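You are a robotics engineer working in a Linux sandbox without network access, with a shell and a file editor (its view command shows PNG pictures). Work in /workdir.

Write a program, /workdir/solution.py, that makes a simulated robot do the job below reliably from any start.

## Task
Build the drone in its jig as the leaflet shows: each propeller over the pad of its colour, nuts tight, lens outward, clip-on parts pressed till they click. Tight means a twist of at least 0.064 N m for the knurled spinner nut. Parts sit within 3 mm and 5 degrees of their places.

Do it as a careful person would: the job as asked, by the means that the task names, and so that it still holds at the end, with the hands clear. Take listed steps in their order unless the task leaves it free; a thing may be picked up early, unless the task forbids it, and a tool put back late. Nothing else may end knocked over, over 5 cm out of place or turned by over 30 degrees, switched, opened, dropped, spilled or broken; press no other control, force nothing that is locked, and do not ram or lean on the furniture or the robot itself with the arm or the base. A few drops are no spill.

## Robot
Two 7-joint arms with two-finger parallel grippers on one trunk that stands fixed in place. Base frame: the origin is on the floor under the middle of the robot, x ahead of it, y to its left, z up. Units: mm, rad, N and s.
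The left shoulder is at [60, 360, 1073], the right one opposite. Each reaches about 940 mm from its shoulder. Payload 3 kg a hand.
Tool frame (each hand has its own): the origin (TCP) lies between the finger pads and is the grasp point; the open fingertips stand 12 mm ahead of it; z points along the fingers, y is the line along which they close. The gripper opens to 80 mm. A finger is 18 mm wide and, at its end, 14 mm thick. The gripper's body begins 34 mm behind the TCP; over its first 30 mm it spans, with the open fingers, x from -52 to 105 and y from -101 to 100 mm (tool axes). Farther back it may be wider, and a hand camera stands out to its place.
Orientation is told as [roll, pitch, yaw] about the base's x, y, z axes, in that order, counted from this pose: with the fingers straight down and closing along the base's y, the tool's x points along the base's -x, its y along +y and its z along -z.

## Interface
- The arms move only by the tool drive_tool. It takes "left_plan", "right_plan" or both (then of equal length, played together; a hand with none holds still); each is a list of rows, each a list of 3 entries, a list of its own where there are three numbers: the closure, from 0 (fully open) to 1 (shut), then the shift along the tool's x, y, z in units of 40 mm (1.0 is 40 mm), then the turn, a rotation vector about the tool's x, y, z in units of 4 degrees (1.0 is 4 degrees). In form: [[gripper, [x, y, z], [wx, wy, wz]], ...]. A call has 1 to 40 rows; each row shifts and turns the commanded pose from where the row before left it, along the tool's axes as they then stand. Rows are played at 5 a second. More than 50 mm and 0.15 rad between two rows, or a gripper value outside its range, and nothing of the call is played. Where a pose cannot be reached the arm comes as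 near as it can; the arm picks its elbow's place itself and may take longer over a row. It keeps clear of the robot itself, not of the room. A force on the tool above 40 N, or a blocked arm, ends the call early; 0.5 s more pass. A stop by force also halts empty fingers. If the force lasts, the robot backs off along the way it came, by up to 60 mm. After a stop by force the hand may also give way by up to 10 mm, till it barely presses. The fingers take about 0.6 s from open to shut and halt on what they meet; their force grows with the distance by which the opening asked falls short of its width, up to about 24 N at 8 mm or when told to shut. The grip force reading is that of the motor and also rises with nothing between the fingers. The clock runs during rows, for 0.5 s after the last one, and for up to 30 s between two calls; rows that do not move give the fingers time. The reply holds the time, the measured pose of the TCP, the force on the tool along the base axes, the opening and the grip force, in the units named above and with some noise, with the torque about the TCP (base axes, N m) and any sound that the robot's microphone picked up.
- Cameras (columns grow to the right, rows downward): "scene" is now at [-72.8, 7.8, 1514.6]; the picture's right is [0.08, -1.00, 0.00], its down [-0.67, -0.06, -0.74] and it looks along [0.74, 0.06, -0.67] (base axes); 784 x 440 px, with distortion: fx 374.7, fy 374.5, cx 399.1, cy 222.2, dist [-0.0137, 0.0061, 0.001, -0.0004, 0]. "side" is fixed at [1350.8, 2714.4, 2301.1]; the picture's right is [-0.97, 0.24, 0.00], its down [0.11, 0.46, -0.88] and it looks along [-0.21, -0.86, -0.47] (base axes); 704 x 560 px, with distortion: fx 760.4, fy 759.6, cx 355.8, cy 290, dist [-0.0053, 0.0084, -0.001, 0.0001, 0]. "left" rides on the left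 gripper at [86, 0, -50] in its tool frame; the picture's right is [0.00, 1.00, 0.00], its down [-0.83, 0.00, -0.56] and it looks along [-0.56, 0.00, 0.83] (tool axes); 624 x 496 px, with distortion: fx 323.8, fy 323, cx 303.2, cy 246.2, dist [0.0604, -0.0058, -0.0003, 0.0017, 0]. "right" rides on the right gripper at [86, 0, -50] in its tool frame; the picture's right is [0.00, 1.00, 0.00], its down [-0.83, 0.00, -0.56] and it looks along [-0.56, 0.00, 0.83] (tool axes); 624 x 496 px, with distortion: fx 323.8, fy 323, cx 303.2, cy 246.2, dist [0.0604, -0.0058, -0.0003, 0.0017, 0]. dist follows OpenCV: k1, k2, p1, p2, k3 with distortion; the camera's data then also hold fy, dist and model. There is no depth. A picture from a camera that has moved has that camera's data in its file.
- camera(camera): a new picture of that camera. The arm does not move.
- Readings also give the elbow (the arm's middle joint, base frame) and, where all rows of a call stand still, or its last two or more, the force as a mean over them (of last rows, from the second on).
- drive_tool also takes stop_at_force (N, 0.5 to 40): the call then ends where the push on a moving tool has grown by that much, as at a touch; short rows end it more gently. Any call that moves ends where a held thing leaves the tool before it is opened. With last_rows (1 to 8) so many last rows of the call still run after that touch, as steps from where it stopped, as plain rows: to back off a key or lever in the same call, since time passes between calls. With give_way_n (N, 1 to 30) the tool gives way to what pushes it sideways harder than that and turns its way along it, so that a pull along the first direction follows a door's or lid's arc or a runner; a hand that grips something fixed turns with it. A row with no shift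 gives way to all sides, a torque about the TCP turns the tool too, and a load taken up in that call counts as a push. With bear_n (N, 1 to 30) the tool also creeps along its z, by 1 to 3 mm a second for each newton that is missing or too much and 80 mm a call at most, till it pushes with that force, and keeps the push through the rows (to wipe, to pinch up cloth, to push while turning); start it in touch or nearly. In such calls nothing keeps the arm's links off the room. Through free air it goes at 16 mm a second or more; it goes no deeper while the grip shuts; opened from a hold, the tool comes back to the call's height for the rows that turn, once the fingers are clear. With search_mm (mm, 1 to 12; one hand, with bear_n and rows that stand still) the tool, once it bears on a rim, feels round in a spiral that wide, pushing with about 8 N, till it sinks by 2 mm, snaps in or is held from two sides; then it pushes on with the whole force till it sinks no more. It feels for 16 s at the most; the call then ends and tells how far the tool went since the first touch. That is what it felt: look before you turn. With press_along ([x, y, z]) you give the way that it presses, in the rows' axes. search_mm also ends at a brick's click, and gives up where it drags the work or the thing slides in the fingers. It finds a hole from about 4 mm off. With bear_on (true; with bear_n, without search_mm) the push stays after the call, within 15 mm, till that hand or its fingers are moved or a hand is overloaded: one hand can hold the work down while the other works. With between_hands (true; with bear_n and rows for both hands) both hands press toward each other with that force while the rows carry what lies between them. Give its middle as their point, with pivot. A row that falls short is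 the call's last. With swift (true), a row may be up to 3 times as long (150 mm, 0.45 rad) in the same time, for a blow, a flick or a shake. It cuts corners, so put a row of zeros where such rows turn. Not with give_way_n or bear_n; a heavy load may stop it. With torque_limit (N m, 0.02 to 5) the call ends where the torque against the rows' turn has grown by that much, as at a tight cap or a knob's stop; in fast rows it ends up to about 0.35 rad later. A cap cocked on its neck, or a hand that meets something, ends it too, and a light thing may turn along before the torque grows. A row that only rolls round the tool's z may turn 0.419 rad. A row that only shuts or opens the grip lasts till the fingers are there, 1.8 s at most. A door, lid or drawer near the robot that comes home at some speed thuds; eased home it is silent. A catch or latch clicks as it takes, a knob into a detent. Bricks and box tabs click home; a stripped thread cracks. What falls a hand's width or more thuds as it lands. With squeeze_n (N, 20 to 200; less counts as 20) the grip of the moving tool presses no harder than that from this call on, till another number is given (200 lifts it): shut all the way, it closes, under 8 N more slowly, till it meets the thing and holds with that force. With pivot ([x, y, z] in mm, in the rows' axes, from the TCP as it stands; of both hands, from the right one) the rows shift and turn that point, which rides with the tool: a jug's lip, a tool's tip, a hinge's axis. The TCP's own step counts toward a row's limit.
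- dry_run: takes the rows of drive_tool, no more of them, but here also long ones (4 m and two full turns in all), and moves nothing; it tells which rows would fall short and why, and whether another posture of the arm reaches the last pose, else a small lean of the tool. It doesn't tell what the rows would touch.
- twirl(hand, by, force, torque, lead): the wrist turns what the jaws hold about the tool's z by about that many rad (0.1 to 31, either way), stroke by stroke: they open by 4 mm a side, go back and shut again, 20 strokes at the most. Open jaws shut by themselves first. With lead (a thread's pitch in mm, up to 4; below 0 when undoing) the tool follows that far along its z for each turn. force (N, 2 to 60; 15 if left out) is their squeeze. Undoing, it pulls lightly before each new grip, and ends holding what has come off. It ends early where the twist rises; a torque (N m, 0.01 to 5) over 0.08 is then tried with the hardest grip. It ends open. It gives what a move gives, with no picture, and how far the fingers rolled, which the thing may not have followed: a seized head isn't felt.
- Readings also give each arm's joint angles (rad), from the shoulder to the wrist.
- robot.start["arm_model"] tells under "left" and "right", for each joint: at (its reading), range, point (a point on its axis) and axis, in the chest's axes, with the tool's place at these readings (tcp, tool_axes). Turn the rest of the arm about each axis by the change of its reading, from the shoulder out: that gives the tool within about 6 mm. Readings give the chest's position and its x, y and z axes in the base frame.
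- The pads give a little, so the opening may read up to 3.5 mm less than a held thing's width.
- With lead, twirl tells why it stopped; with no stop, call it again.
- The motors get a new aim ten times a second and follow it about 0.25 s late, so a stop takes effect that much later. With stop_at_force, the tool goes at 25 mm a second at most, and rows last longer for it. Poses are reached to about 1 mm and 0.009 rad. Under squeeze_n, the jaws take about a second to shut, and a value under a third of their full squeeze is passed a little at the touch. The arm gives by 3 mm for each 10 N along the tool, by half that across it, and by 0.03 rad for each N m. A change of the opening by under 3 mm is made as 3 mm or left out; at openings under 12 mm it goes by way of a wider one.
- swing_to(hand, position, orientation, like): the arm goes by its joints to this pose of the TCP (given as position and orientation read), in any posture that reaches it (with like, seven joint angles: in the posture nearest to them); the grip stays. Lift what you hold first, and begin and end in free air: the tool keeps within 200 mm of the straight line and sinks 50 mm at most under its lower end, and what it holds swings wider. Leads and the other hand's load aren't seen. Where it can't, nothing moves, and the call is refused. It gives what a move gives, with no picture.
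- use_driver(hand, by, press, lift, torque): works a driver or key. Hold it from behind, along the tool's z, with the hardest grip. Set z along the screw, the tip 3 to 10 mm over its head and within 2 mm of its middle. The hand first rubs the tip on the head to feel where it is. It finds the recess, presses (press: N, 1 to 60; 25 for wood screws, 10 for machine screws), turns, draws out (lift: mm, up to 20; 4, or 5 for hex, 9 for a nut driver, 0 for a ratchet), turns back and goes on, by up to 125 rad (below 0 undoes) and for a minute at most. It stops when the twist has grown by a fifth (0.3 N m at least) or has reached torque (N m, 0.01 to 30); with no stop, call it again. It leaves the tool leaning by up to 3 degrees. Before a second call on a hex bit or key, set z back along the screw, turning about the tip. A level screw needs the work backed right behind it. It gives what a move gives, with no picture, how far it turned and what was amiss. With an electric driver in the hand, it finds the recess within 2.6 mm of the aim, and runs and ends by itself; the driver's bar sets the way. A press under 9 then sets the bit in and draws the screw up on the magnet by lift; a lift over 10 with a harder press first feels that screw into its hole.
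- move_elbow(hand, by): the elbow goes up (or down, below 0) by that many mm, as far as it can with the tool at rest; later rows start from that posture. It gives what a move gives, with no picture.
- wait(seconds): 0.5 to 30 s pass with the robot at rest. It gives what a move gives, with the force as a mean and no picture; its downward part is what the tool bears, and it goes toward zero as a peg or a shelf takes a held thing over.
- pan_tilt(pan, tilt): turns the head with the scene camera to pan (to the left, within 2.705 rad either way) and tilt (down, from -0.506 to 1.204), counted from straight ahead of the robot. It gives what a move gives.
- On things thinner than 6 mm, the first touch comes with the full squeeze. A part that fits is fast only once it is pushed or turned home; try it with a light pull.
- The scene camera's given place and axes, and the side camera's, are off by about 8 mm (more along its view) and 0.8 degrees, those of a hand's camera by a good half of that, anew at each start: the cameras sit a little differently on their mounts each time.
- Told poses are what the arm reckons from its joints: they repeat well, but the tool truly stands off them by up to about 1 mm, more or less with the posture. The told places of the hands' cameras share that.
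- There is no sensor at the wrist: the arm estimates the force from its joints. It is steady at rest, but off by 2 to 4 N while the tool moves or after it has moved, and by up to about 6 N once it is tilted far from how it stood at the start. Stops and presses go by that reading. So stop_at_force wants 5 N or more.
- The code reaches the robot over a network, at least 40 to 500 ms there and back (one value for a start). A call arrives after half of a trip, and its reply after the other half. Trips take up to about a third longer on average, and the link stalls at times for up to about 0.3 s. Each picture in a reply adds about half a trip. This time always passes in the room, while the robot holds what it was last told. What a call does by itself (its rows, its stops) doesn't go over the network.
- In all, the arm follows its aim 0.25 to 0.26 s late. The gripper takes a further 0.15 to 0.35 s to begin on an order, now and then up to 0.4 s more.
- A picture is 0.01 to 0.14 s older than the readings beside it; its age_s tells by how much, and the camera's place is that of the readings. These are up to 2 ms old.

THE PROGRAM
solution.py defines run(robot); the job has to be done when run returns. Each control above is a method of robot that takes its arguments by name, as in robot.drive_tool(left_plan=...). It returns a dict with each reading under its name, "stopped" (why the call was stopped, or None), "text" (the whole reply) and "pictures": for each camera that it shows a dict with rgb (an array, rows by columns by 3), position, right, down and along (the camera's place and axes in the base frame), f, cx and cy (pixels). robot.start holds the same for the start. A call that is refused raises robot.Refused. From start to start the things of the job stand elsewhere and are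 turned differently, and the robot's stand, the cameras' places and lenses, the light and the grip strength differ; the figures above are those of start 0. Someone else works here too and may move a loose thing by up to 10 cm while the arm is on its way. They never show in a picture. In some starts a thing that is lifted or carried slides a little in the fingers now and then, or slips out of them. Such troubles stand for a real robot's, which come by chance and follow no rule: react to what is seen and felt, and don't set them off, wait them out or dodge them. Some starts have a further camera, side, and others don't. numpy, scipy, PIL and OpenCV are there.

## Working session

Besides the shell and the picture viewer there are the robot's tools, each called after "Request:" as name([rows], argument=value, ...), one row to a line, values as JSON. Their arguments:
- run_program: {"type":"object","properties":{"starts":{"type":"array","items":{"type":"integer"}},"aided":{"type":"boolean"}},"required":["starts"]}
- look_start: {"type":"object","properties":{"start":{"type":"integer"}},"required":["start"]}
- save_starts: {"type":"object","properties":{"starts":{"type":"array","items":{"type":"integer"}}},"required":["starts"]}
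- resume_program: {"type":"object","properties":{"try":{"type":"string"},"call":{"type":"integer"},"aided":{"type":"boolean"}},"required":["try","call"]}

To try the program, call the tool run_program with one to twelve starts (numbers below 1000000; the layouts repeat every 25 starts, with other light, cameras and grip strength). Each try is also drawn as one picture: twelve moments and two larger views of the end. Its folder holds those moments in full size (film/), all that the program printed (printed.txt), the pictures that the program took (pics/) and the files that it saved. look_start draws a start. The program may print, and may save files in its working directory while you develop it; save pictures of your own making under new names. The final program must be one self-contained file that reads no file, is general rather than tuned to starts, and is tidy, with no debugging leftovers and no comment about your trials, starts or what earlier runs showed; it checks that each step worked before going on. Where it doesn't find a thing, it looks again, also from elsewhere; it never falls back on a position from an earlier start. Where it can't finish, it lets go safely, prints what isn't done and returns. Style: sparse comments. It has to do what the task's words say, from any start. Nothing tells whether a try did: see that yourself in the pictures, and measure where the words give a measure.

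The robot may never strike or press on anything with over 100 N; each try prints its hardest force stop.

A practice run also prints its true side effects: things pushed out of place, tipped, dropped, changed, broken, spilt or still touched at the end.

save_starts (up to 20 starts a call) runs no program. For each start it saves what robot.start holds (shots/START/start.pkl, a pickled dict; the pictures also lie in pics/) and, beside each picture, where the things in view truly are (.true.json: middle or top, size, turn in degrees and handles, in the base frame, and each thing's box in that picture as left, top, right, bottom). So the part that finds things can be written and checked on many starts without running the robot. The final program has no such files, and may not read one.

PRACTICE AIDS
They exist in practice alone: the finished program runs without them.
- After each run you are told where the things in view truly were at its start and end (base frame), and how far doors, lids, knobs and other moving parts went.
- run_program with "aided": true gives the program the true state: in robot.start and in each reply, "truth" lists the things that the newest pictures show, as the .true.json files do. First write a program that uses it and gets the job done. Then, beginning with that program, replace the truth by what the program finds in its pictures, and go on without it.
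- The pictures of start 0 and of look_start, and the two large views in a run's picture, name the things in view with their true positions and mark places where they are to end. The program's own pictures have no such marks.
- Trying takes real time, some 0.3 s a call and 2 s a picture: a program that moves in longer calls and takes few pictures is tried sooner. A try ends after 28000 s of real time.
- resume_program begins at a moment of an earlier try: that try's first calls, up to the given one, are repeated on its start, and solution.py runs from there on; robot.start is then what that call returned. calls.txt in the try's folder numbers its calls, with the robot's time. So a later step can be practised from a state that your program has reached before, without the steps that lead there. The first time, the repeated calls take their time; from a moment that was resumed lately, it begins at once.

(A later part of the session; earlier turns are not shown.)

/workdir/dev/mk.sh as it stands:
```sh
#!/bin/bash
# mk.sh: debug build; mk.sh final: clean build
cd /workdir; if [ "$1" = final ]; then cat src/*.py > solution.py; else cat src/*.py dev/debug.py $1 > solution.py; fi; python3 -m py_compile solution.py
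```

```bash
cd /workdir && cat src/f_bench.py
```

```text
# ---------------------------------------------------------------- the bench

MATS = [(-90, 265), (60, 265), (-90, -265), (60, -265)]
ELSEWHERE = [(-170, 0), (-180, 170), (-180, -170), (0, 150), (0, -150), (150, 0), (-180, 380), (-180, -380),
             (0, 410), (0, -410), (170, 330), (170, -330)]
SURE, LIKELY, FAINT = 0.4, 0.25, 0.14


def rests_of(part):
    """Of the turns in which a part looks the same, the one nearest to its place in the drone is taken."""
    return [turn(z=angle) for angle in span(part.period / 2, np.clip(300 / part.shape.radius, 5, 15))]


class Bench:
    """What is known to stand on the bench, and moves and looks that keep clear of it."""

    def __init__(self, robot):
        self.robot, self.arms = robot, [Arm(robot, "left"), Arm(robot, "right")]
        self.frame = self.leaflet = None
        self.loose, self.mistaken, self.pins = [], [], []
        self.built, self.clicked = {}, set()

    def bodies(self, *without):
        """All that stands on the bench, less the given things and steps."""
        return ([(FRAME, self.frame), (JIG, self.frame), (LEAFLET, self.leaflet)] + [(PIN, pose) for pose in self.pins]
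                + [(PARTS[step.kind].shape, self.frame @ pose) for step, pose in self.built.items() if step not in without]
                + [(thing.part.shape, thing.pose) for thing in self.loose if thing not in without])

    def relief(self, *without):
        return Relief(self.frame, self.bodies(*without))

    def other(self, arm):
        return self.arms[self.arms[0] is arm]

    def travel(self, arm, goal):
        """Up, across and down, as low as clears everything."""
        relief, points = self.relief(), finger_points(0, arm.width)
        if arm.load:
            points = np.vstack([points, apply(inv(arm.load.hold), arm.load.thing.part.shape.points[::3])])
        for height in self.frame[2, 3] + np.arange(0, 320, 12):
            poses = arm.route(*(raised(pose, max(height - pose[2, 3], 0)) for pose in (arm.aim, goal)))
            hand = hand_points(poses, Posture(arm.sign, poses).joints)
            if min(relief.gap(placed(poses, points), 12).min(), relief.gap(hand, 20).min()) > 12:
                break
        arm.move(poses[0], *poses, poses[-1], goal)

    def park(self, arm):
        home = shift(430, 480 * arm.sign, 1020) @ lean(40 * arm.sign, 0)
        if distance(arm.aim, home) > 20:
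            self.travel(arm, home)

    def look_at(self, arm, point, reach, azimuths=ROUND[::2]):
        """A picture with the point in its middle, this far from the camera."""
        ahead = apply(arm.mount, reach * Z)
        poses = np.array([shift(*point) @ lean(azimuth, tilt) @ shift(*-ahead) for azimuth in azimuths for tilt in TILTS[:6]])
        rolling = abs(Posture(arm.sign, poses).roll - Posture(arm.sign, arm.aim[None]).roll)
        cost = effort(arm, self.relief(), poses, finger_points(0, arm.width + 20)) + 0.02 * rolling
        if cost.min() > STRAINED:
            return None
        self.travel(arm, poses[cost.argmin()])
        return arm.look()

    def find_jig(self):
        """Finds the frame and the leaflet from high up, looking round if need be."""
        views = []
        for arm in self.arms:
            view = arm.look()
            arm.mount = fit_fingers(view)
            views.append(view.remounted(arm.mount))
        frames = [find_frame(view) for view in views]
        for (x, y, azimuth), arm in itertools.product([(560, 160, 160), (420, 200, 180), (560, 300, 215)], self.arms):
            if any(frame is not None for frame in frames):
                break
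            arm.move(*arm.route(arm.aim, shift(x, y * arm.sign, 1090) @ lean(azimuth * arm.sign, 0)))
            views.append(arm.look())
            frames.append(find_frame(views[-1]))
        self.frame = next((levelled(frame) for frame in frames if frame is not None), None)
        if self.frame is None:
            raise Trouble("the frame is nowhere to be seen")
        self.leaflet = find_leaflet(views, self.frame)
        if self.leaflet is None:
            self.leaflet = shift(z=1e4)

    def get_bearings(self):
        """Learns how each camera sits on its hand from views of the frame."""
        self.find_jig()
        for arm in reversed(self.arms):
            self.park(self.other(arm))
            views = [self.look_at(arm, self.frame[:3, 3], 230, arm.sign * (middle + span(20, 10))) for middle in (180, 115, 50, -15)]
            views = [view for view in views if view]
            self.frame, _ = locate(views[0], FRAME, [self.frame], [], grid(span(16, 2), span(16, 2), span(16, 4)),
                                   [3, 3, 5, 0.1, 0.1, 2], 1.6)
            arm.mount, frame, share = calibrate(views, arm.mount, self.frame)
            if share < 0.4:
                raise Trouble(f"the {arm.side} camera's views of the frame do not agree")
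            self.frame = levelled(frame)

    def missing(self):
        wanted = Counter(step.kind for step in STEPS if step not in self.built)
        wanted.subtract(thing.kind for thing in self.loose + [arm.load.thing for arm in self.arms if arm.load])
        return +wanted

    def candidates(self, view, kinds):
        """Things of these kinds that the picture may show where nothing is known to stand."""
        relief, found = self.relief(), []
        places = apply(shift(*self.frame[:3, 3]), grid(span(330, 2.5), span(560, 2.5), [MAT]))
        places = places[np.linalg.norm(places - view.camera[:3, 3], axis=1) < 330]
        places = places[relief.height(relief.cells(places), 4) < places[:, 2] - 1]
        for kind in kinds:
            part = PARTS[kind]
            found += [Thing(kind, pose, score) for score, pose
                      in search(view, part.shape, rests_of(part), places + part.pin * Z, self.bodies()) if score > FAINT]
        return found

    def enlist(self, candidates, least):
        """Takes the best candidates for the parts that are missing."""
        for thing in sorted(candidates, key=lambda thing: -thing.score):
            rivals = self.loose + [other for other in self.mistaken if other.kind == thing.kind]
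            if (thing.score > least and thing.kind in self.missing()
                    and all(np.linalg.norm((thing.pose - other.pose)[:2, 3]) > 20 for other in rivals)):
                self.loose.append(thing)

    def survey(self):
        """Looks round till every part that is still to be fitted has been found."""
        found = []
        for count, (x, y) in enumerate(MATS + ELSEWHERE, 1):
            if not self.missing():
                return
            arm = self.arms[y < 0]
            self.park(self.other(arm))
            view = self.look_at(arm, apply(self.frame, (x, y, MAT)), 240)
            if view:
                found += self.candidates(view, self.missing())
                self.enlist(found, SURE if count < len(MATS) else LIKELY)
        self.enlist(found, FAINT)

    def follow(self, view, thing):
        """Brings a loose thing's pose up to date from a close picture; one that has gone is forgotten."""
        poses = [thing.pose @ turn(z=angle) for angle in (span(8, 4) if thing.part.period else [0])]
        pose, score = locate(view, thing.part.shape, poses, self.bodies(thing), grid(span(7, 1), span(7, 1), [0]),
                             [2, 2, 0.7, 0.1, 0.1, 3], 1.6)
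        if score < FAINT:
            self.loose.remove(thing)
        else:
            thing.pose, thing.score = levelled(pose), score

    def in_plain_sight(self, view, thing):
        return (distance(view.camera, thing.pose) < 220
                and view.outline(thing.part.shape, thing.pose, self.bodies(thing), 12)[2] > 0.85)

    def follow_frame(self, view, *held):
        """Brings the frame's pose up to date from it and its motors."""
        motors = [step for step in MOTORS if step in self.built]

        def scene(numbers):
            frame = nudge_about(self.frame, numbers)
            around = [(FRAME, frame), *held] + [(PARTS[step.kind].shape, frame @ pose) for step, pose in self.built.items()]
            return [(view, FRAME, frame, around[1:])] + [(view, PARTS["motor"].shape, frame @ step.seat, around) for step in motors]

        offsets = grid(span(6, 0.75), span(6, 0.75), [0])
        rough = offsets[sum(sweep(*sight, offsets, 2.0) for sight in scene(np.zeros(6))).argmax()]
        fits = [refine(scene, [2, 2, 0.7, 0.05, 0.05, 0.4], (6, 4, 3, 2), start) for start in (0, [*rough, 0, 0, 0])]
        numbers, share = max(fits, key=lambda fit: fit[1])
        if share < 0.3:
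            raise Trouble("the frame does not show where it was")
        self.frame = levelled(nudge_about(self.frame, numbers))

    def follow_load(self, view, load):
        """Fits the held part, which may have slid down or swung about the pads, and returns its pose."""
        shape, others, expected = load.thing.part.shape, self.bodies(), view.tool @ inv(load.hold)
        pads = shift(*apply(view.tool, PAD_MIDDLE * Z)) @ turn(z=np.degrees(np.arctan2(view.tool[1, 0], view.tool[0, 0])))
        spins = "propeller" in load.thing.kind
        spread = np.array([1.5, 0.6, 1.5, 0.5, 2, 8 if spins else 1.5])

        def moved(numbers):
            return pads @ nudge(numbers) @ inv(pads) @ expected

        offsets, guesses = grid(span(5, 1), span(1, 1), np.arange(-9, 4)), []
        for swing, spin in itertools.product(span(16, 8), span(18, 6) if spins else [0]):
            numbers = np.c_[offsets, np.tile([0, swing, spin], (len(offsets), 1))]
            scores = sweep(view, shape, moved([0, 0, 0, 0, swing, spin]), others, offsets @ pads[:3, :3].T, 2.0, 100)
            scores *= 1 - 0.02 * np.linalg.norm(numbers / spread, axis=1)
            guesses.append((scores.max(), numbers[scores.argmax()]))
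        start = max(guesses, key=lambda pair: pair[0])[1]
        numbers, share = refine(lambda numbers: [(view, shape, moved(numbers), others)], np.hypot(spread, start / 2), start=start)
        if share > 0.3:
            load.hold = inv(moved(numbers)) @ view.tool
        return view.tool @ inv(load.hold)

    def gauge(self, view, step):
        """How far a fitted part stands over its seat; one that is not there is struck off."""
        self.follow_frame(view)
        part, expected = PARTS[step.kind], self.built[step]
        seated = self.frame @ step.seat @ turn(z=yaw_of(expected))
        poses = [seated @ turn(z=angle) for angle in (span(90, 4) if step.spins and part.period else [0])]
        play = 0.15 if step.spins else 0.5
        pose, score = locate(view, part.shape, poses, self.bodies(step), grid([0], [0], np.arange(0, step.entry + 1, 0.5)),
                             [play, play, 3, 0.3, 0.3, 2], 1.4)
        if score < FAINT:
            del self.built[step]
            raise Trouble(f"the {step.name} is not on its seat")
        self.built[step] = inv(self.frame) @ levelled(pose)
        return (self.built[step] - step.seat)[2, 3]
```

```bash
cd /workdir && cat src/g_job.py; cat dev/debug.py
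```

```text
# ---------------------------------------------------------------- the job

SPARE_PLACES = [(-160, 0), (-175, -60), (-175, 60), (-215, 0), (-220, -110), (-220, 110)]
ATTEMPTS, MOST_PUSH, MOST_TURNS = 6, 32, 13
EASY, DETOUR = 23, 10


class Job(Bench):
    def plan(self, things, targets, costs, spins, *without):
        carries = [plan_carry(self.arms, thing, self.relief(thing, *without), targets, costs, spins) for thing in things]
        return min(carries, key=lambda carry: carry.cost)

    def seat_targets(self, step):
        """The poses that the part may take on its seat, and a cost for each: blades are best set crosswise,
        but not where they would overhang parts that are still to be fetched."""
        angles = np.array(ROUND if step.spins else [0])
        targets, costs = np.array([self.frame @ step.seat @ turn(z=angle) for angle in angles]), np.zeros(len(angles))
        if "propeller" in step.kind:
            askew, tips = abs(wrap(angles, 180)), placed(targets, np.array([(0, 60, 0), (0, -60, 0)]))
            costs += 0.02 * askew + 2 * (askew > 0)
            for thing in self.loose:
                costs += 0.15 * np.maximum(105 - np.linalg.norm(tips[..., :2] - thing.pose[:2, 3], axis=2).min(1), 0)
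        return targets, costs - costs.min()

    def spare_targets(self, thing):
        """Poses on the bare table in front of the jig, and a cost for each."""
        relief, targets = self.relief(thing), []
        for place, angle in itertools.product(SPARE_PLACES, ROUND[::2]):
            pose = self.frame @ shift(*place, TABLE) @ turn(z=angle)
            if relief.gap(apply(pose, thing.part.shape.points), 20) > -1:
                targets.append(pose)
        if not targets:
            raise Trouble("there is no room on the table")
        return np.array(targets), 0.05 * np.array([distance(target, targets[0]) for target in targets])

    def plan_aside(self, thing, *without):
        return self.plan([thing], *self.spare_targets(thing), not thing.part.period, *without)

    def plan_way(self, step, things, *without):
        """The cost of getting one of the things to the step's seat, the first carry, and whether that ends there:
        where no hand suits both ends, the part goes by way of the table."""
        goal = *self.seat_targets(step), step.spins
        direct = self.plan(things, *goal, *without)
        if direct.cost > EASY:
            aside = min((self.plan_aside(thing, *without) for thing in things), key=lambda carry: carry.cost)
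            if aside.arm:
                onward = self.plan([Thing(step.kind, aside.target)], *goal, aside.thing, *without)
                if max(aside.cost, onward.cost) + DETOUR < direct.cost:
                    return max(aside.cost, onward.cost) + DETOUR, aside, False
        return direct.cost, direct, True

    def fetch(self, step):
        """Takes the step's part, after moving to the table what is in the way, and returns the arm that holds it."""
        for _ in range(4):
            self.survey()
            things = [thing for thing in self.loose if thing.kind == step.kind]
            if not things:
                raise Trouble(f"no {step.kind} is to be seen")
            cost, carry, direct = self.plan_way(step, things)
            for other in self.loose:
                if cost > EASY and other not in things and distance(other.pose, (carry.thing or things[0]).pose) < 130:
                    aside = self.plan_aside(other)
                    detour = max(aside.cost, self.plan_way(step, things, other)[0]) + DETOUR
                    if detour < cost:
                        cost, carry, direct = detour, aside, False
            if not carry.arm:
                break
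            self.take(carry)
            if direct:
                return carry.arm
            self.set_aside(carry.arm)
        raise Trouble(f"the {step.kind} is out of reach")

    def take(self, carry):
        arm, thing, planned = carry.arm, carry.thing, carry.thing.pose
        clear = thing.part.height + 27 - carry.grasp[2, 3]
        self.park(self.other(arm))
        arm.grip(carry.grip.opening)
        self.travel(arm, raised(thing.pose @ carry.grasp, clear))
        for _ in range(3):
            view, before = arm.look(), thing.pose
            for other in list(self.loose):
                if other is thing or self.in_plain_sight(view, other):
                    self.follow(view, other)
            if thing not in self.loose or distance(thing.pose, planned) > 12:
                raise Trouble(f"the {thing.kind} is not where it was")
            arm.move(raised(thing.pose @ carry.grasp, clear))
            if distance(thing.pose, before) < 3:
                break
        if not arm.push(thing.pose @ carry.grasp, 8, stop_at_force=14):
            raise Trouble(f"the fingers met something at the {thing.kind}")
        arm.grip(0)
        if not -4 < arm.width - carry.grip.width < 2.5:
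            raise Trouble(f"the fingers shut to {arm.width:.0f} mm on the {thing.kind}")
        self.loose.remove(thing)
        if thing.pose[2, 3] > self.frame[2, 3] + (MAT + TABLE) / 2 and thing.part.period in (0, 180):
            self.pins.append(shift(*thing.pose[:2, 3], self.frame[2, 3] + MAT))
        arm.load = carry
        arm.move(raised(arm.aim, 22), step=12)

    def lower(self, arm, goal):
        """Straight down to the goal in short steps; tells whether nothing held the tool up."""
        drop = arm.aim[2, 3] - goal[2, 3]
        for height in np.linspace(drop, 0, int(drop / 8) + 2)[1:]:
            if not arm.push(raised(goal, height), 4) or arm.lag > 3.5:
                arm.relax()
                return False
        return True

    def let_go(self, arm):
        load, arm.load = arm.load, None
        arm.grip(load.grip.opening)
        arm.move(raised(arm.aim, load.thing.part.height + 27 - load.hold[2, 3]), step=15)

    def set_aside(self, arm):
        load = arm.load
        targets, costs = self.spare_targets(load.thing)
        fingers = finger_points(load.grip.width, load.grip.opening)
        target = targets[(np.minimum(effort(arm, self.relief(), targets @ load.hold, fingers), 1e3) + costs).argmin()]
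        self.travel(arm, raised(target @ load.hold, 16))
        self.follow_load(arm.look(), load)
        arm.move(raised(target @ load.hold, 7), step=10)
        self.lower(arm, raised(target @ load.hold, -1))
        arm.relax()
        self.let_go(arm)
        load.thing.pose = target
        self.loose.append(load.thing)
        self.follow(arm.look(), load.thing)

    def sight_load(self, arm):
        """Looks at the held part and the frame together and returns the part's pose in the frame's axes."""
        view = arm.look()
        if not arm.holds:
            raise Trouble(f"the {arm.load.thing.kind} has slipped out")
        pose = self.follow_load(view, arm.load)
        self.follow_frame(view, (arm.load.thing.part.shape, pose))
        return inv(self.frame) @ pose

    def line_up(self, arm, step):
        """Brings the held part over its seat and returns the pose that it is to take there."""
        load, fingers = arm.load, finger_points(arm.load.grip.width, arm.load.grip.opening)
        for _ in range(4):
            targets, costs = self.seat_targets(step)
            costs = costs + effort(arm, self.relief(), targets @ load.hold, fingers)
            costs += 0.05 * abs(wrap([yaw_of(target) - yaw_of(load.target) for target in targets]))
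            if np.isinf(costs.min()):
                raise Trouble(f"the {step.kind} sits badly in the fingers")
            load.target = targets[costs.argmin()]
            seat = inv(self.frame) @ load.target
            self.travel(arm, raised(load.target @ load.hold, step.entry + 12))
            pose = self.sight_load(arm)
            if np.linalg.norm((pose - seat)[:2, 3]) < 3 and np.linalg.norm(turn_between(pose, seat)) < 4:
                break
        return seat

    def fit(self, step):
        """Carries the part to its seat, lowers it on its guides and clicks it home if it clips on."""
        arm, part = self.fetch(step), PARTS[step.kind]
        rest, most = (NUT_RISE - 1.5, NUT_RISE + 1.1) if step.kind == "nut" else (1.0 if part.clicks else 0.3, 3.0)
        for miss in [(0, 0), (0, 0), (1.5, 0), (-1.5, 0), (0, 1.5), (0, -1.5)]:
            seat = self.line_up(arm, step)
            goal, clicks = shift(*miss) @ self.frame @ seat @ arm.load.hold, arm.clicks
            arm.move(raised(goal, step.entry + 4), step=10)
            self.lower(arm, raised(goal, rest))
            if arm.clicks > clicks or (self.sight_load(arm) - seat)[2, 3] < most:
                break
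            arm.move(raised(goal, step.entry + 12), step=12)
        else:
            raise Trouble(f"the {step.name} does not go on")
        if part.clicks:
            self.press(arm, step, clicks)
        self.built[step] = seat
        self.let_go(arm)
        self.gauge(arm.look(), step)

    def press(self, arm, step, clicks):
        """Pushes down harder and harder till there are more clicks than this, giving way to the side."""
        helper = self.other(arm) if step.kind == "antenna" else None
        if helper:
            self.hold_down(helper)
        start, idle = arm.pose[2, 3], arm.read("ft_force")
        for _ in range(16):
            force = arm.read("ft_force") - idle
            if arm.clicks > clicks or force[2] > MOST_PUSH or start - arm.pose[2, 3] > 6:
                break
            if not arm.push(shift(*0.15 * force[:2], -2) @ arm.aim):
                break
        if arm.clicks > clicks:
            self.clicked.add(step)
        arm.relax()
        if helper:
            helper.relax()
            helper.grip(helper.width + 13)
            helper.move(raised(helper.aim, 26), step=15)
            self.park(helper)

    def hold_down(self, arm):
        """This arm grips a near nut, so that the frame can't tip under the other's push on its tail."""
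        grip, ways = PARTS["nut"].grips[0], []
        for step in NUTS[2:]:
            poses = np.array([self.frame @ step.seat @ turn(z=azimuth) @ pinch(grip.floors[0] + 1, tilt)
                              for azimuth in ROUND for tilt in TILTS])
            costs = effort(arm, self.relief(step), poses, finger_points(grip.width, grip.opening))
            free = costs < STRAINED
            ways += zip(costs[free], separation(arm, poses[free], self.other(arm)), poses[free])
        _, gap, pose = min(ways, key=lambda way: way[0] + 600 / max(way[1], 1), default=(0, 0, None))
        if gap < 8:
            raise Trouble("there is no room to hold the frame down")
        arm.grip(grip.opening)
        self.travel(arm, raised(pose, 26))
        arm.move(pose, step=10)
        arm.grip(0)
        arm.push(raised(arm.aim, -2))

    def press_home(self, step):
        """Shut fingertips finish what the grip could not."""
        top = self.frame @ self.built[step] @ shift(z=PARTS[step.kind].height)
        poses = np.array([top @ lean(azimuth, tilt) @ shift(8 * (tilt > 0), 0, -FINGERTIP)
                          for azimuth in ROUND for tilt in TILTS])
        costs = np.array([effort(arm, self.relief(step), poses, finger_points(0, 0)) for arm in self.arms])
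        side, best = np.unravel_index((costs + 0.6 * np.tile(TILTS, len(ROUND))).argmin(), costs.shape)
        if costs[side, best] > STRAINED:
            raise Trouble(f"there is no room to press on the {step.name}")
        arm = self.arms[side]
        self.park(self.other(arm))
        arm.grip(0)
        self.travel(arm, raised(poses[best], 12))
        arm.push(poses[best])
        self.press(arm, step, arm.clicks)
        arm.move(raised(arm.aim, 20), step=15)
        arm.grip(50)
        if self.gauge(arm.look(), step) > 0.9 and step not in self.clicked:
            raise Trouble(f"the {step.name} does not go home")

    def align(self, step):
        """Turns a propeller's blades crosswise, as the leaflet draws them."""
        for _ in range(4):
            askew = wrap(yaw_of(self.built[step]), 180)
            if abs(askew) < 2.5:
                return
            for angle in (-askew, 180 * np.sign(askew) - askew):
                arm, poses = plan_sweep(self.arms, self.relief(step), self.frame @ self.built[step], angle)
                if arm:
                    break
            else:
                return
            self.park(self.other(arm))
            arm.grip(0)
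            self.travel(arm, raised(poses[0], 24))
            arm.move(poses[0], step=10)
            arm.drive(arm.rows(poses[1:-2], 6) + arm.rows(poses[-2:], 1.5), stop_at_force=12)
            arm.move(poses[-3], raised(poses[-3], 40), step=15)
            arm.grip(60)
            self.gauge(arm.look(), step)

    def tighten(self, step):
        """Turns the nut stroke by stroke till the pictures show that a whole further turn sinks it no more."""
        self.install(step)
        self.align(PROPELLERS[NUTS.index(step)])
        grip = PARTS["nut"].grips[0]
        arm, tilt, azimuths = plan_strokes(self.arms, self.relief(step), self.frame @ step.seat, grip)
        stroke = azimuths[0] - azimuths[-1]

        def at(azimuth, rise):
            return self.frame @ step.seat @ turn(z=azimuth) @ pinch(grip.floors[0] + max(rise, 0), tilt)

        self.park(self.other(arm))
        arm.grip(grip.opening)
        self.travel(arm, raised(at(azimuths[0], NUT_RISE), 24))
        rise = self.gauge(arm.look(), step)
        arm.move(at(azimuths[0], rise), step=8)
        rise, turned = self.gauge(arm.look(), step), 0
        needed = 360 * (rise / NUT_LEAD + 1)
        while True:
            before = rise
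            for _ in range(int(np.ceil(400 / stroke))):
                press = 0.7 * (turned < 360)
                heights = rise - press - NUT_LEAD * (azimuths[0] - azimuths) / 360
                rows = arm.rows([at(azimuths[0], rise)]) + arm.jaw_row(0)
                rows += arm.rows([*map(at, azimuths[1:], heights[1:]), at(azimuths[-1], heights[-1])])
                rise, turned = rise - NUT_LEAD * stroke / 360, turned + stroke
                rows += arm.jaw_row(grip.opening) + arm.rows([at(azimuth, rise) for azimuth in azimuths[-2::-1]])
                if not arm.drive(rows):
                    raise Trouble(f"turning the {step.name} was stopped: {arm.reply['stopped']}")
                arm.aim = arm.pose
            rise = self.gauge(arm.look(), step)
            if turned > needed and rise < 1.2 and before - rise < 0.35:
                break
            if turned > 360 * MOST_TURNS:
                raise Trouble(f"the {step.name} does not go down")
        arm.move(raised(arm.aim, 30), step=15)

    def install(self, step):
        if step not in self.built:
            self.fit(step)
        if PARTS[step.kind].clicks and step not in self.clicked:
            self.press_home(step)
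        elif step.kind != "nut" and (self.built[step] - step.seat)[2, 3] > 2.5:
            self.press_home(step)

    def recover(self):
        """Frees both hands; a part that is still held is set down on the table."""
        for arm in self.arms:
            arm.aim = arm.pose
            if arm.load and not arm.holds:
                arm.load = None
            if not arm.load and arm.closure == 1:
                arm.grip(arm.width + 12)
            if arm.pose[2, 3] < self.frame[2, 3] + 100:
                arm.move(raised(arm.aim, 45), step=15)
        for arm in self.arms:
            if arm.load:
                self.park(self.other(arm))
                self.set_aside(arm)

    def persist(self, action, *arguments):
        for attempt in range(ATTEMPTS):
            try:
                if attempt and self.frame is not None:
                    self.recover()
                return action(*arguments)
            except (Trouble, self.robot.Refused) as trouble:
                print(f"{trouble}.")
        raise Trouble("no try helped")


def run(robot):
    job = Job(robot)
    to_do = [(job.install, step) for step in STEPS]
    after_nuts = STEPS.index(NUTS[-1]) + 1
    to_do[after_nuts:after_nuts] = [(job.tighten, step) for step in NUTS]
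    try:
        job.persist(job.get_bearings)
        while to_do:
            job.persist(*to_do[0])
            to_do.pop(0)
        print("The drone is built.")
    except Trouble:
        print("Not done:", ", ".join(f"{action.__name__} {step.name}" for action, step in to_do))
    with contextlib.suppress(Trouble):
        if job.frame is not None:
            job.persist(job.recover)
            for arm in job.arms:
                job.persist(job.park, arm)


# ================================================================ development only
import sys, pickle, time, base64, zlib, traceback, os
np.set_printoptions(precision=2, suppress=True, linewidth=200)
LOG = dict(looks=[], states=[]); COUNT = [0]; JOB = [None]; CLOCK = [0]
RESUME = None
STOP_AFTER = None
_print = print
OUT = sys.stdout if 'M0' in globals() else open('log.txt', 'w')
def say(*a): _print(f'[{COUNT[0]:4d} {CLOCK[0]:6.0f}]', *a, flush=True, file=OUT)
def print(*a):
    say('PRINT', *a)
    if OUT is not sys.stdout: _print(f'[{COUNT[0]}]', *a)
def six(a, b): return np.r_[(inv(a) @ b)[:3, 3], turn_between(a, b)]
def wsix(a, b): return np.r_[(b - a)[:3, 3], a[:3, :3] @ turn_between(a, b)]
def state(job):
    def carry(c): return c and dict(kind=c.thing.kind, pose=c.thing.pose, grip=c.thing.part.grips.index(c.grip), grasp=c.grasp, hold=c.hold, target=c.target)
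    return dict(frame=job.frame, leaflet=job.leaflet, loose=[(t.kind, t.pose, t.score) for t in job.loose], pins=list(job.pins),
                built={s.name: p for s, p in job.built.items()}, clicked=[s.name for s in job.clicked],
                arms=[dict(mount=a.mount, closure=a.closure, aim=a.aim, load=carry(a.load)) for a in job.arms])
def restore(job, s):
    named = {st.name: st for st in STEPS}
    job.frame, job.leaflet, job.pins = s['frame'], s['leaflet'], list(s['pins'])
    job.loose = [Thing(*t) for t in s['loose']]; job.built = {named[k]: p for k, p in s['built'].items()}; job.clicked = {named[k] for k in s['clicked']}
    for a, d in zip(job.arms, s['arms']):
        a.mount, a.closure, a.aim = d['mount'], d['closure'], d['aim']
        c = d['load']
        if c: t = Thing(c['kind'], c['pose']); a.load = Carry(0, a, t, t.part.grips[c['grip']], c['grasp'], c['hold'], c['target'])
class Proxy:
    def __init__(s, robot): s.r = robot; s.start = robot.start; s.Refused = robot.Refused
    def __getattr__(s, name):
        def call(**k):
            COUNT[0] += 1
            r = getattr(s.r, name)(**k); CLOCK[0] = r.get('clock', CLOCK[0])
            if r.get('stopped') or r.get('heard'): say('    !', name, r.get('stopped'), r.get('heard'))
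            if name == 'camera':
                p = r['pictures'][k['camera']]; LOG['last'] = {a: b for a, b in p.items() if a != 'rgb'}
            elif name != 'dry_run': LOG['call'] = COUNT[0]
            return r
        return call
def wrap_method(cls, name, after=None, before=None):
    f = getattr(cls, name)
    def g(self, *a, **k):
        pre = before(self, *a, **k) if before else None
        r = f(self, *a, **k)
        if after: after(self, pre, r, *a, **k)
        return r
    g.__name__ = name; setattr(cls, name, g)
LAST = {}
_refine, _locate = refine, locate
def refine(*a, **k):
    r = _refine(*a, **k); LAST['refine'] = r; LAST['shares'] = LAST.get('shares', [])[-1:] + [round(r[1], 2)]; return r
def locate(*a, **k):
    r = _locate(*a, **k); LAST['locate'] = r; return r
def posture(arm, T):
    p = Posture(arm.sign, T[None]); return f"az{np.degrees(np.arctan2(T[1, 0], T[0, 0])):.0f} t{180 - tilt_of(T):.0f} W{p.stretch[0]:.0f} b{p.bend[0]:.0f} r{p.roll[0]:.0f} s{p.twist[0]:.0f}"
def on_look(arm, pre, v):
    LOG['looks'].append(dict(call=COUNT[0], side=arm.side, tool=v.tool, width=arm.width, pic=LOG['last'], state=state(JOB[0]), why=traceback.extract_stack()[-3].name))
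wrap_method(Arm, 'look', on_look)
wrap_method(Job, 'follow', lambda j, pre, r, v, t: (distance(v.tool, pre) < 75 or t not in j.loose or distance(pre, t.pose) > 3) and say('  follow', t.kind, pre[:3, 3], wsix(pre, LAST['locate'][0]), round(LAST['locate'][1], 2), '' if t in j.loose else 'GONE'), lambda j, v, t: t.pose)
wrap_method(Job, 'follow_frame', lambda j, pre, r, *a: say('  frame', j.frame[:3, 3], round(yaw_of(j.frame), 2), LAST['shares'][-2:]))
wrap_method(Job, 'follow_load', lambda j, pre, r, *a: say('  load', LAST['refine'][0], round(LAST['refine'][1], 2)))
wrap_method(Job, 'sight_load', lambda j, pre, r, a: say('  sight', wsix(inv(j.frame) @ a.load.target, r), 'F', a.read('ft_force'), 'w', a.width))
wrap_method(Job, 'gauge', lambda j, pre, r, v, s: say('  gauge', s.name, wsix(s.seat, j.built[s]), round(LAST['locate'][1], 2)))
wrap_method(Job, 'lower', lambda j, pre, r, a, g: say('  lower', r, 'off', (a.pose - g)[:3, 3], 'F', a.read('ft_force')))
wrap_method(Job, 'take', lambda j, pre, r, c: say('  took w', c.arm.width, 'grip', c.arm.read('grasp_force')), lambda j, c: say(' take', c.thing.kind, c.arm.side, f'cost {c.cost:.1f} w{c.grip.width}', c.thing.pose[:3, 3], posture(c.arm, c.thing.pose @ c.grasp), '->', posture(c.arm, c.target @ c.hold)))
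wrap_method(Job, 'enlist', lambda j, pre, r, *a: say('  enlist', [(t.kind, round(float(t.score), 2)) for t in j.loose[pre:]], 'missing', dict(j.missing())), lambda j, *a: len(j.loose))
wrap_method(Job, 'hold_down', lambda j, pre, r, a: say('  hold_down', a.side, posture(a, a.pose), 'sep', separation(a, a.pose[None], j.other(a)), 'w', a.width, 'lag', round(a.lag, 1), a.read('ft_force')))
wrap_method(Job, 'press_home', None, lambda j, s: say(' PRESS_HOME', s.name))
_sweep = plan_sweep
def plan_sweep(arms, relief, p, angle):
    r = _sweep(arms, relief, p, angle); say('  sweep', round(angle, 1), r[0] and (r[0].side, r[1][0][:3, 3], posture(r[0], r[1][0]), r[1][-1][:3, 3])); return r
wrap_method(Job, 'recover', None, lambda j: say(' RECOVER', [(a.side, a.pose[:3, 3], a.width, a.read('joint angles')) for a in j.arms]))
wrap_method(Job, 'get_bearings', lambda j, pre, r: say(' bearings', j.frame[:3, 3], [six(TOLD_CAMERA, a.mount) for a in j.arms], j.leaflet[:3, 3]))
PRESS = []
wrap_method(Arm, 'push', lambda a, pre, r, *b, **k: PRESS.append(f"{a.pose[2, 3]:.1f}/{a.read('ft_force')[2]:.0f}"))
wrap_method(Job, 'press', lambda j, pre, r, a, s, c: say('  press', s in j.clicked, ' '.join(PRESS)), lambda j, *a: PRESS.clear())
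_strokes = plan_strokes
def plan_strokes(*a):
    r = _strokes(*a); say('  strokes', r[0].side, r[1], wrap(r[2][0]), r[2][0] - r[2][-1], len(r[2]) - 1); return r
SKIP = [None]
_persist = Job.persist
def persist(j, action, *a):
    if a and isinstance(a[0], Step):
        name = f'{action.__name__} {a[0].name}'
        if SKIP[0] and name != SKIP[0]: return
        SKIP[0] = None
        if name == STOP_AFTER: raise SystemExit
        say('==', name, f'real {time.time() - LOG["t0"]:.0f} cpu {time.process_time():.0f}')
        LOG['states'].append(dict(call=LOG.get('call'), step=name, state=state(j)))
        pickle.dump(LOG, open('log.pkl', 'wb'))
    return _persist(j, action, *a)
Job.persist = persist
wrap_method(Job, '__init__', lambda j, *a: JOB.__setitem__(0, j))
_run = run
def run(robot):
    LOG['t0'] = time.time()
    if RESUME:
        s = pickle.loads(zlib.decompress(base64.b64decode(RESUME)))
        Job.get_bearings = lambda j: restore(j, s['state'])
        SKIP[0] = s['step']; COUNT[0] = s['call']
    try: _run(Proxy(robot))
    except SystemExit: pass
    except Exception: print(traceback.format_exc()[-1500:])
    finally:
        say('end', f'real {time.time() - LOG["t0"]:.0f} cpu {time.process_time():.0f}'); pickle.dump(LOG, open('log.pkl', 'wb'))
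```

```bash
cd /workdir && export OMP_NUM_THREADS=1 && dev/mk.sh && (python3 dev/mock.py 4 > /tmp/m4.txt 2>&1 & python3 dev/mock.py 0 > /tmp/m0.txt 2>&1; wait); for f in /tmp/m4.txt /tmp/m0.txt; do echo $f; grep -E "PRINT|hold_down|sweep|strokes|end|Error|Trace" $f | head -40; tail -5 $f; done
```

```text
/tmp/m4.txt
[ 379    517]   sweep 70.0 ('left', array([808.99, 176.07, 811.07]), 'az30 t15 W653 b39 r-123 s17', array([830.91, 114.32, 811.07]))
[ 386    530]   strokes left 18 44.0 84.0 10
[ 428    729]   sweep -60.0 ('left', array([806.4 , -42.64, 809.6 ]), 'az-30 t21 W699 b36 r-182 s1', array([830.63,  10.6 , 809.6 ]))
[ 435    743]   strokes right 26 48.0 56.0 7
[ 496   1007]   sweep 29.9 ('right', array([731.21, -18.5 , 813.54]), 'az30 t0 W667 b53 r-183 s0', array([707.15,   9.67, 813.54]))
[ 503   1019]   strokes left 0 -119.19999999999999 285.6 12
[ 525   1108]   sweep -80.0 ('left', array([645.05, 129.89, 813.43]), 'az-30 t0 W543 b36 r-189 s0', array([663.13, 199.01, 813.43]))
[ 532   1128]   strokes left 0 -105.19999999999999 285.6 12
[ 572   1248]   hold_down right az90 t21 W596 b38 r90 s32 sep [17.42] w 15.2 lag 1.9 [0. 0. 3.]
[ 609   1300] PRINT The drone is built.
[ 611   1307] end real 65 cpu 65
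[ 611   1307] PRINT motor near right motor False None
[ 611   1307] PRINT orange propeller far right propeller False None
[ 611   1307] PRINT motor far left motor False None
[ 611   1307] PRINT teal propeller near right propeller False None
[ 611   1307] PRINT motor far right motor False None
[ 611   1307] PRINT teal propeller far left propeller False None
[ 611   1307] PRINT motor near left motor False None
[ 611   1307] PRINT orange propeller near left propeller False None
[ 611   1307] PRINT power board power board False None
[ 611   1307] PRINT flight board flight board False None
[ 611   1307] PRINT nut far right nut False 0.0
[ 611   1307] PRINT nut near left nut False 0.0
[ 611   1307] PRINT nut far left nut False 0.0
[ 611   1307] PRINT nut near right nut False 0
[ 611   1307] PRINT nose camera nose camera True None
[ 611   1307] PRINT canopy canopy True None
[ 611   1307] PRINT battery battery True None
[ 611   1307] PRINT antenna antenna True None
[ 611   1307] PRINT puck puck True None
[ 611   1307] PRINT nose camera nose camera True None
[ 611   1307] PRINT canopy canopy True None
[ 611   1307] PRINT battery battery True None
[ 611   1307] PRINT antenna antenna True None
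[ 611   1307] PRINT puck puck True None
/tmp/m0.txt
[ 365    491]   sweep 80.0 ('left', array([812.67, 182.33, 810.72]), 'az-0 t15 W642 b32 r-161 s7', array([836.58, 114.96, 810.72]))
[ 372    505]   strokes left 18 44.0 84.0 10
[ 414    704]   sweep -60.1 ('left', array([806.16, -42.76, 809.33]), 'az-30 t21 W699 b36 r-182 s1', array([830.4 ,  10.5 , 809.33]))
[ 421    718]   strokes right 26 48.0 56.0 7
[ 482    983]   sweep 29.9 ('right', array([731.41, -18.63, 813.66]), 'az30 t0 W667 b53 r-183 s0', array([707.36,   9.61, 813.66]))
[ 489    995]   strokes left 0 -119.19999999999999 285.6 12
[ 511   1083]   sweep -60.0 ('left', array([732.27, 168.15, 813.38]), 'az-30 t0 W613 b45 r-194 s0', array([707.5 , 115.06, 813.38]))
[ 518   1102]   strokes left 0 -105.19999999999999 285.6 12
[ 558   1223]   hold_down right az90 t21 W596 b38 r90 s32 sep [17.81] w 15.2 lag 2.1 [0. 0. 3.]
[ 595   1275] PRINT The drone is built.
[ 597   1282] end real 62 cpu 62
[ 597   1282] PRINT motor far left motor False None
[ 597   1282] PRINT orange propeller far right propeller False None
[ 597   1282] PRINT motor near left motor False None
[ 597   1282] PRINT teal propeller near right propeller False None
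[ 597   1282] PRINT motor far right motor False None
[ 597   1282] PRINT teal propeller far left propeller False None
[ 597   1282] PRINT motor near right motor False None
[ 597   1282] PRINT orange propeller near left propeller False None
[ 597   1282] PRINT power board power board False None
[ 597   1282] PRINT flight board flight board False None
[ 597   1282] PRINT nut far right nut False 0.0
[ 597   1282] PRINT nut near right nut False 6.315935428978668e-17
[ 597   1282] PRINT nut far left nut False 0.0
[ 597   1282] PRINT nut near left nut False 0.0
[ 597   1282] PRINT nose camera nose camera True None
[ 597   1282] PRINT canopy canopy True None
[ 597   1282] PRINT battery battery True None
[ 597   1282] PRINT antenna antenna True None
[ 597   1282] PRINT puck puck True None
[ 597   1282] PRINT nose camera nose camera True None
[ 597   1282] PRINT canopy canopy True None
[ 597   1282] PRINT battery battery True None
[ 597   1282] PRINT antenna antenna True None
[ 597   1282] PRINT puck puck True None
```

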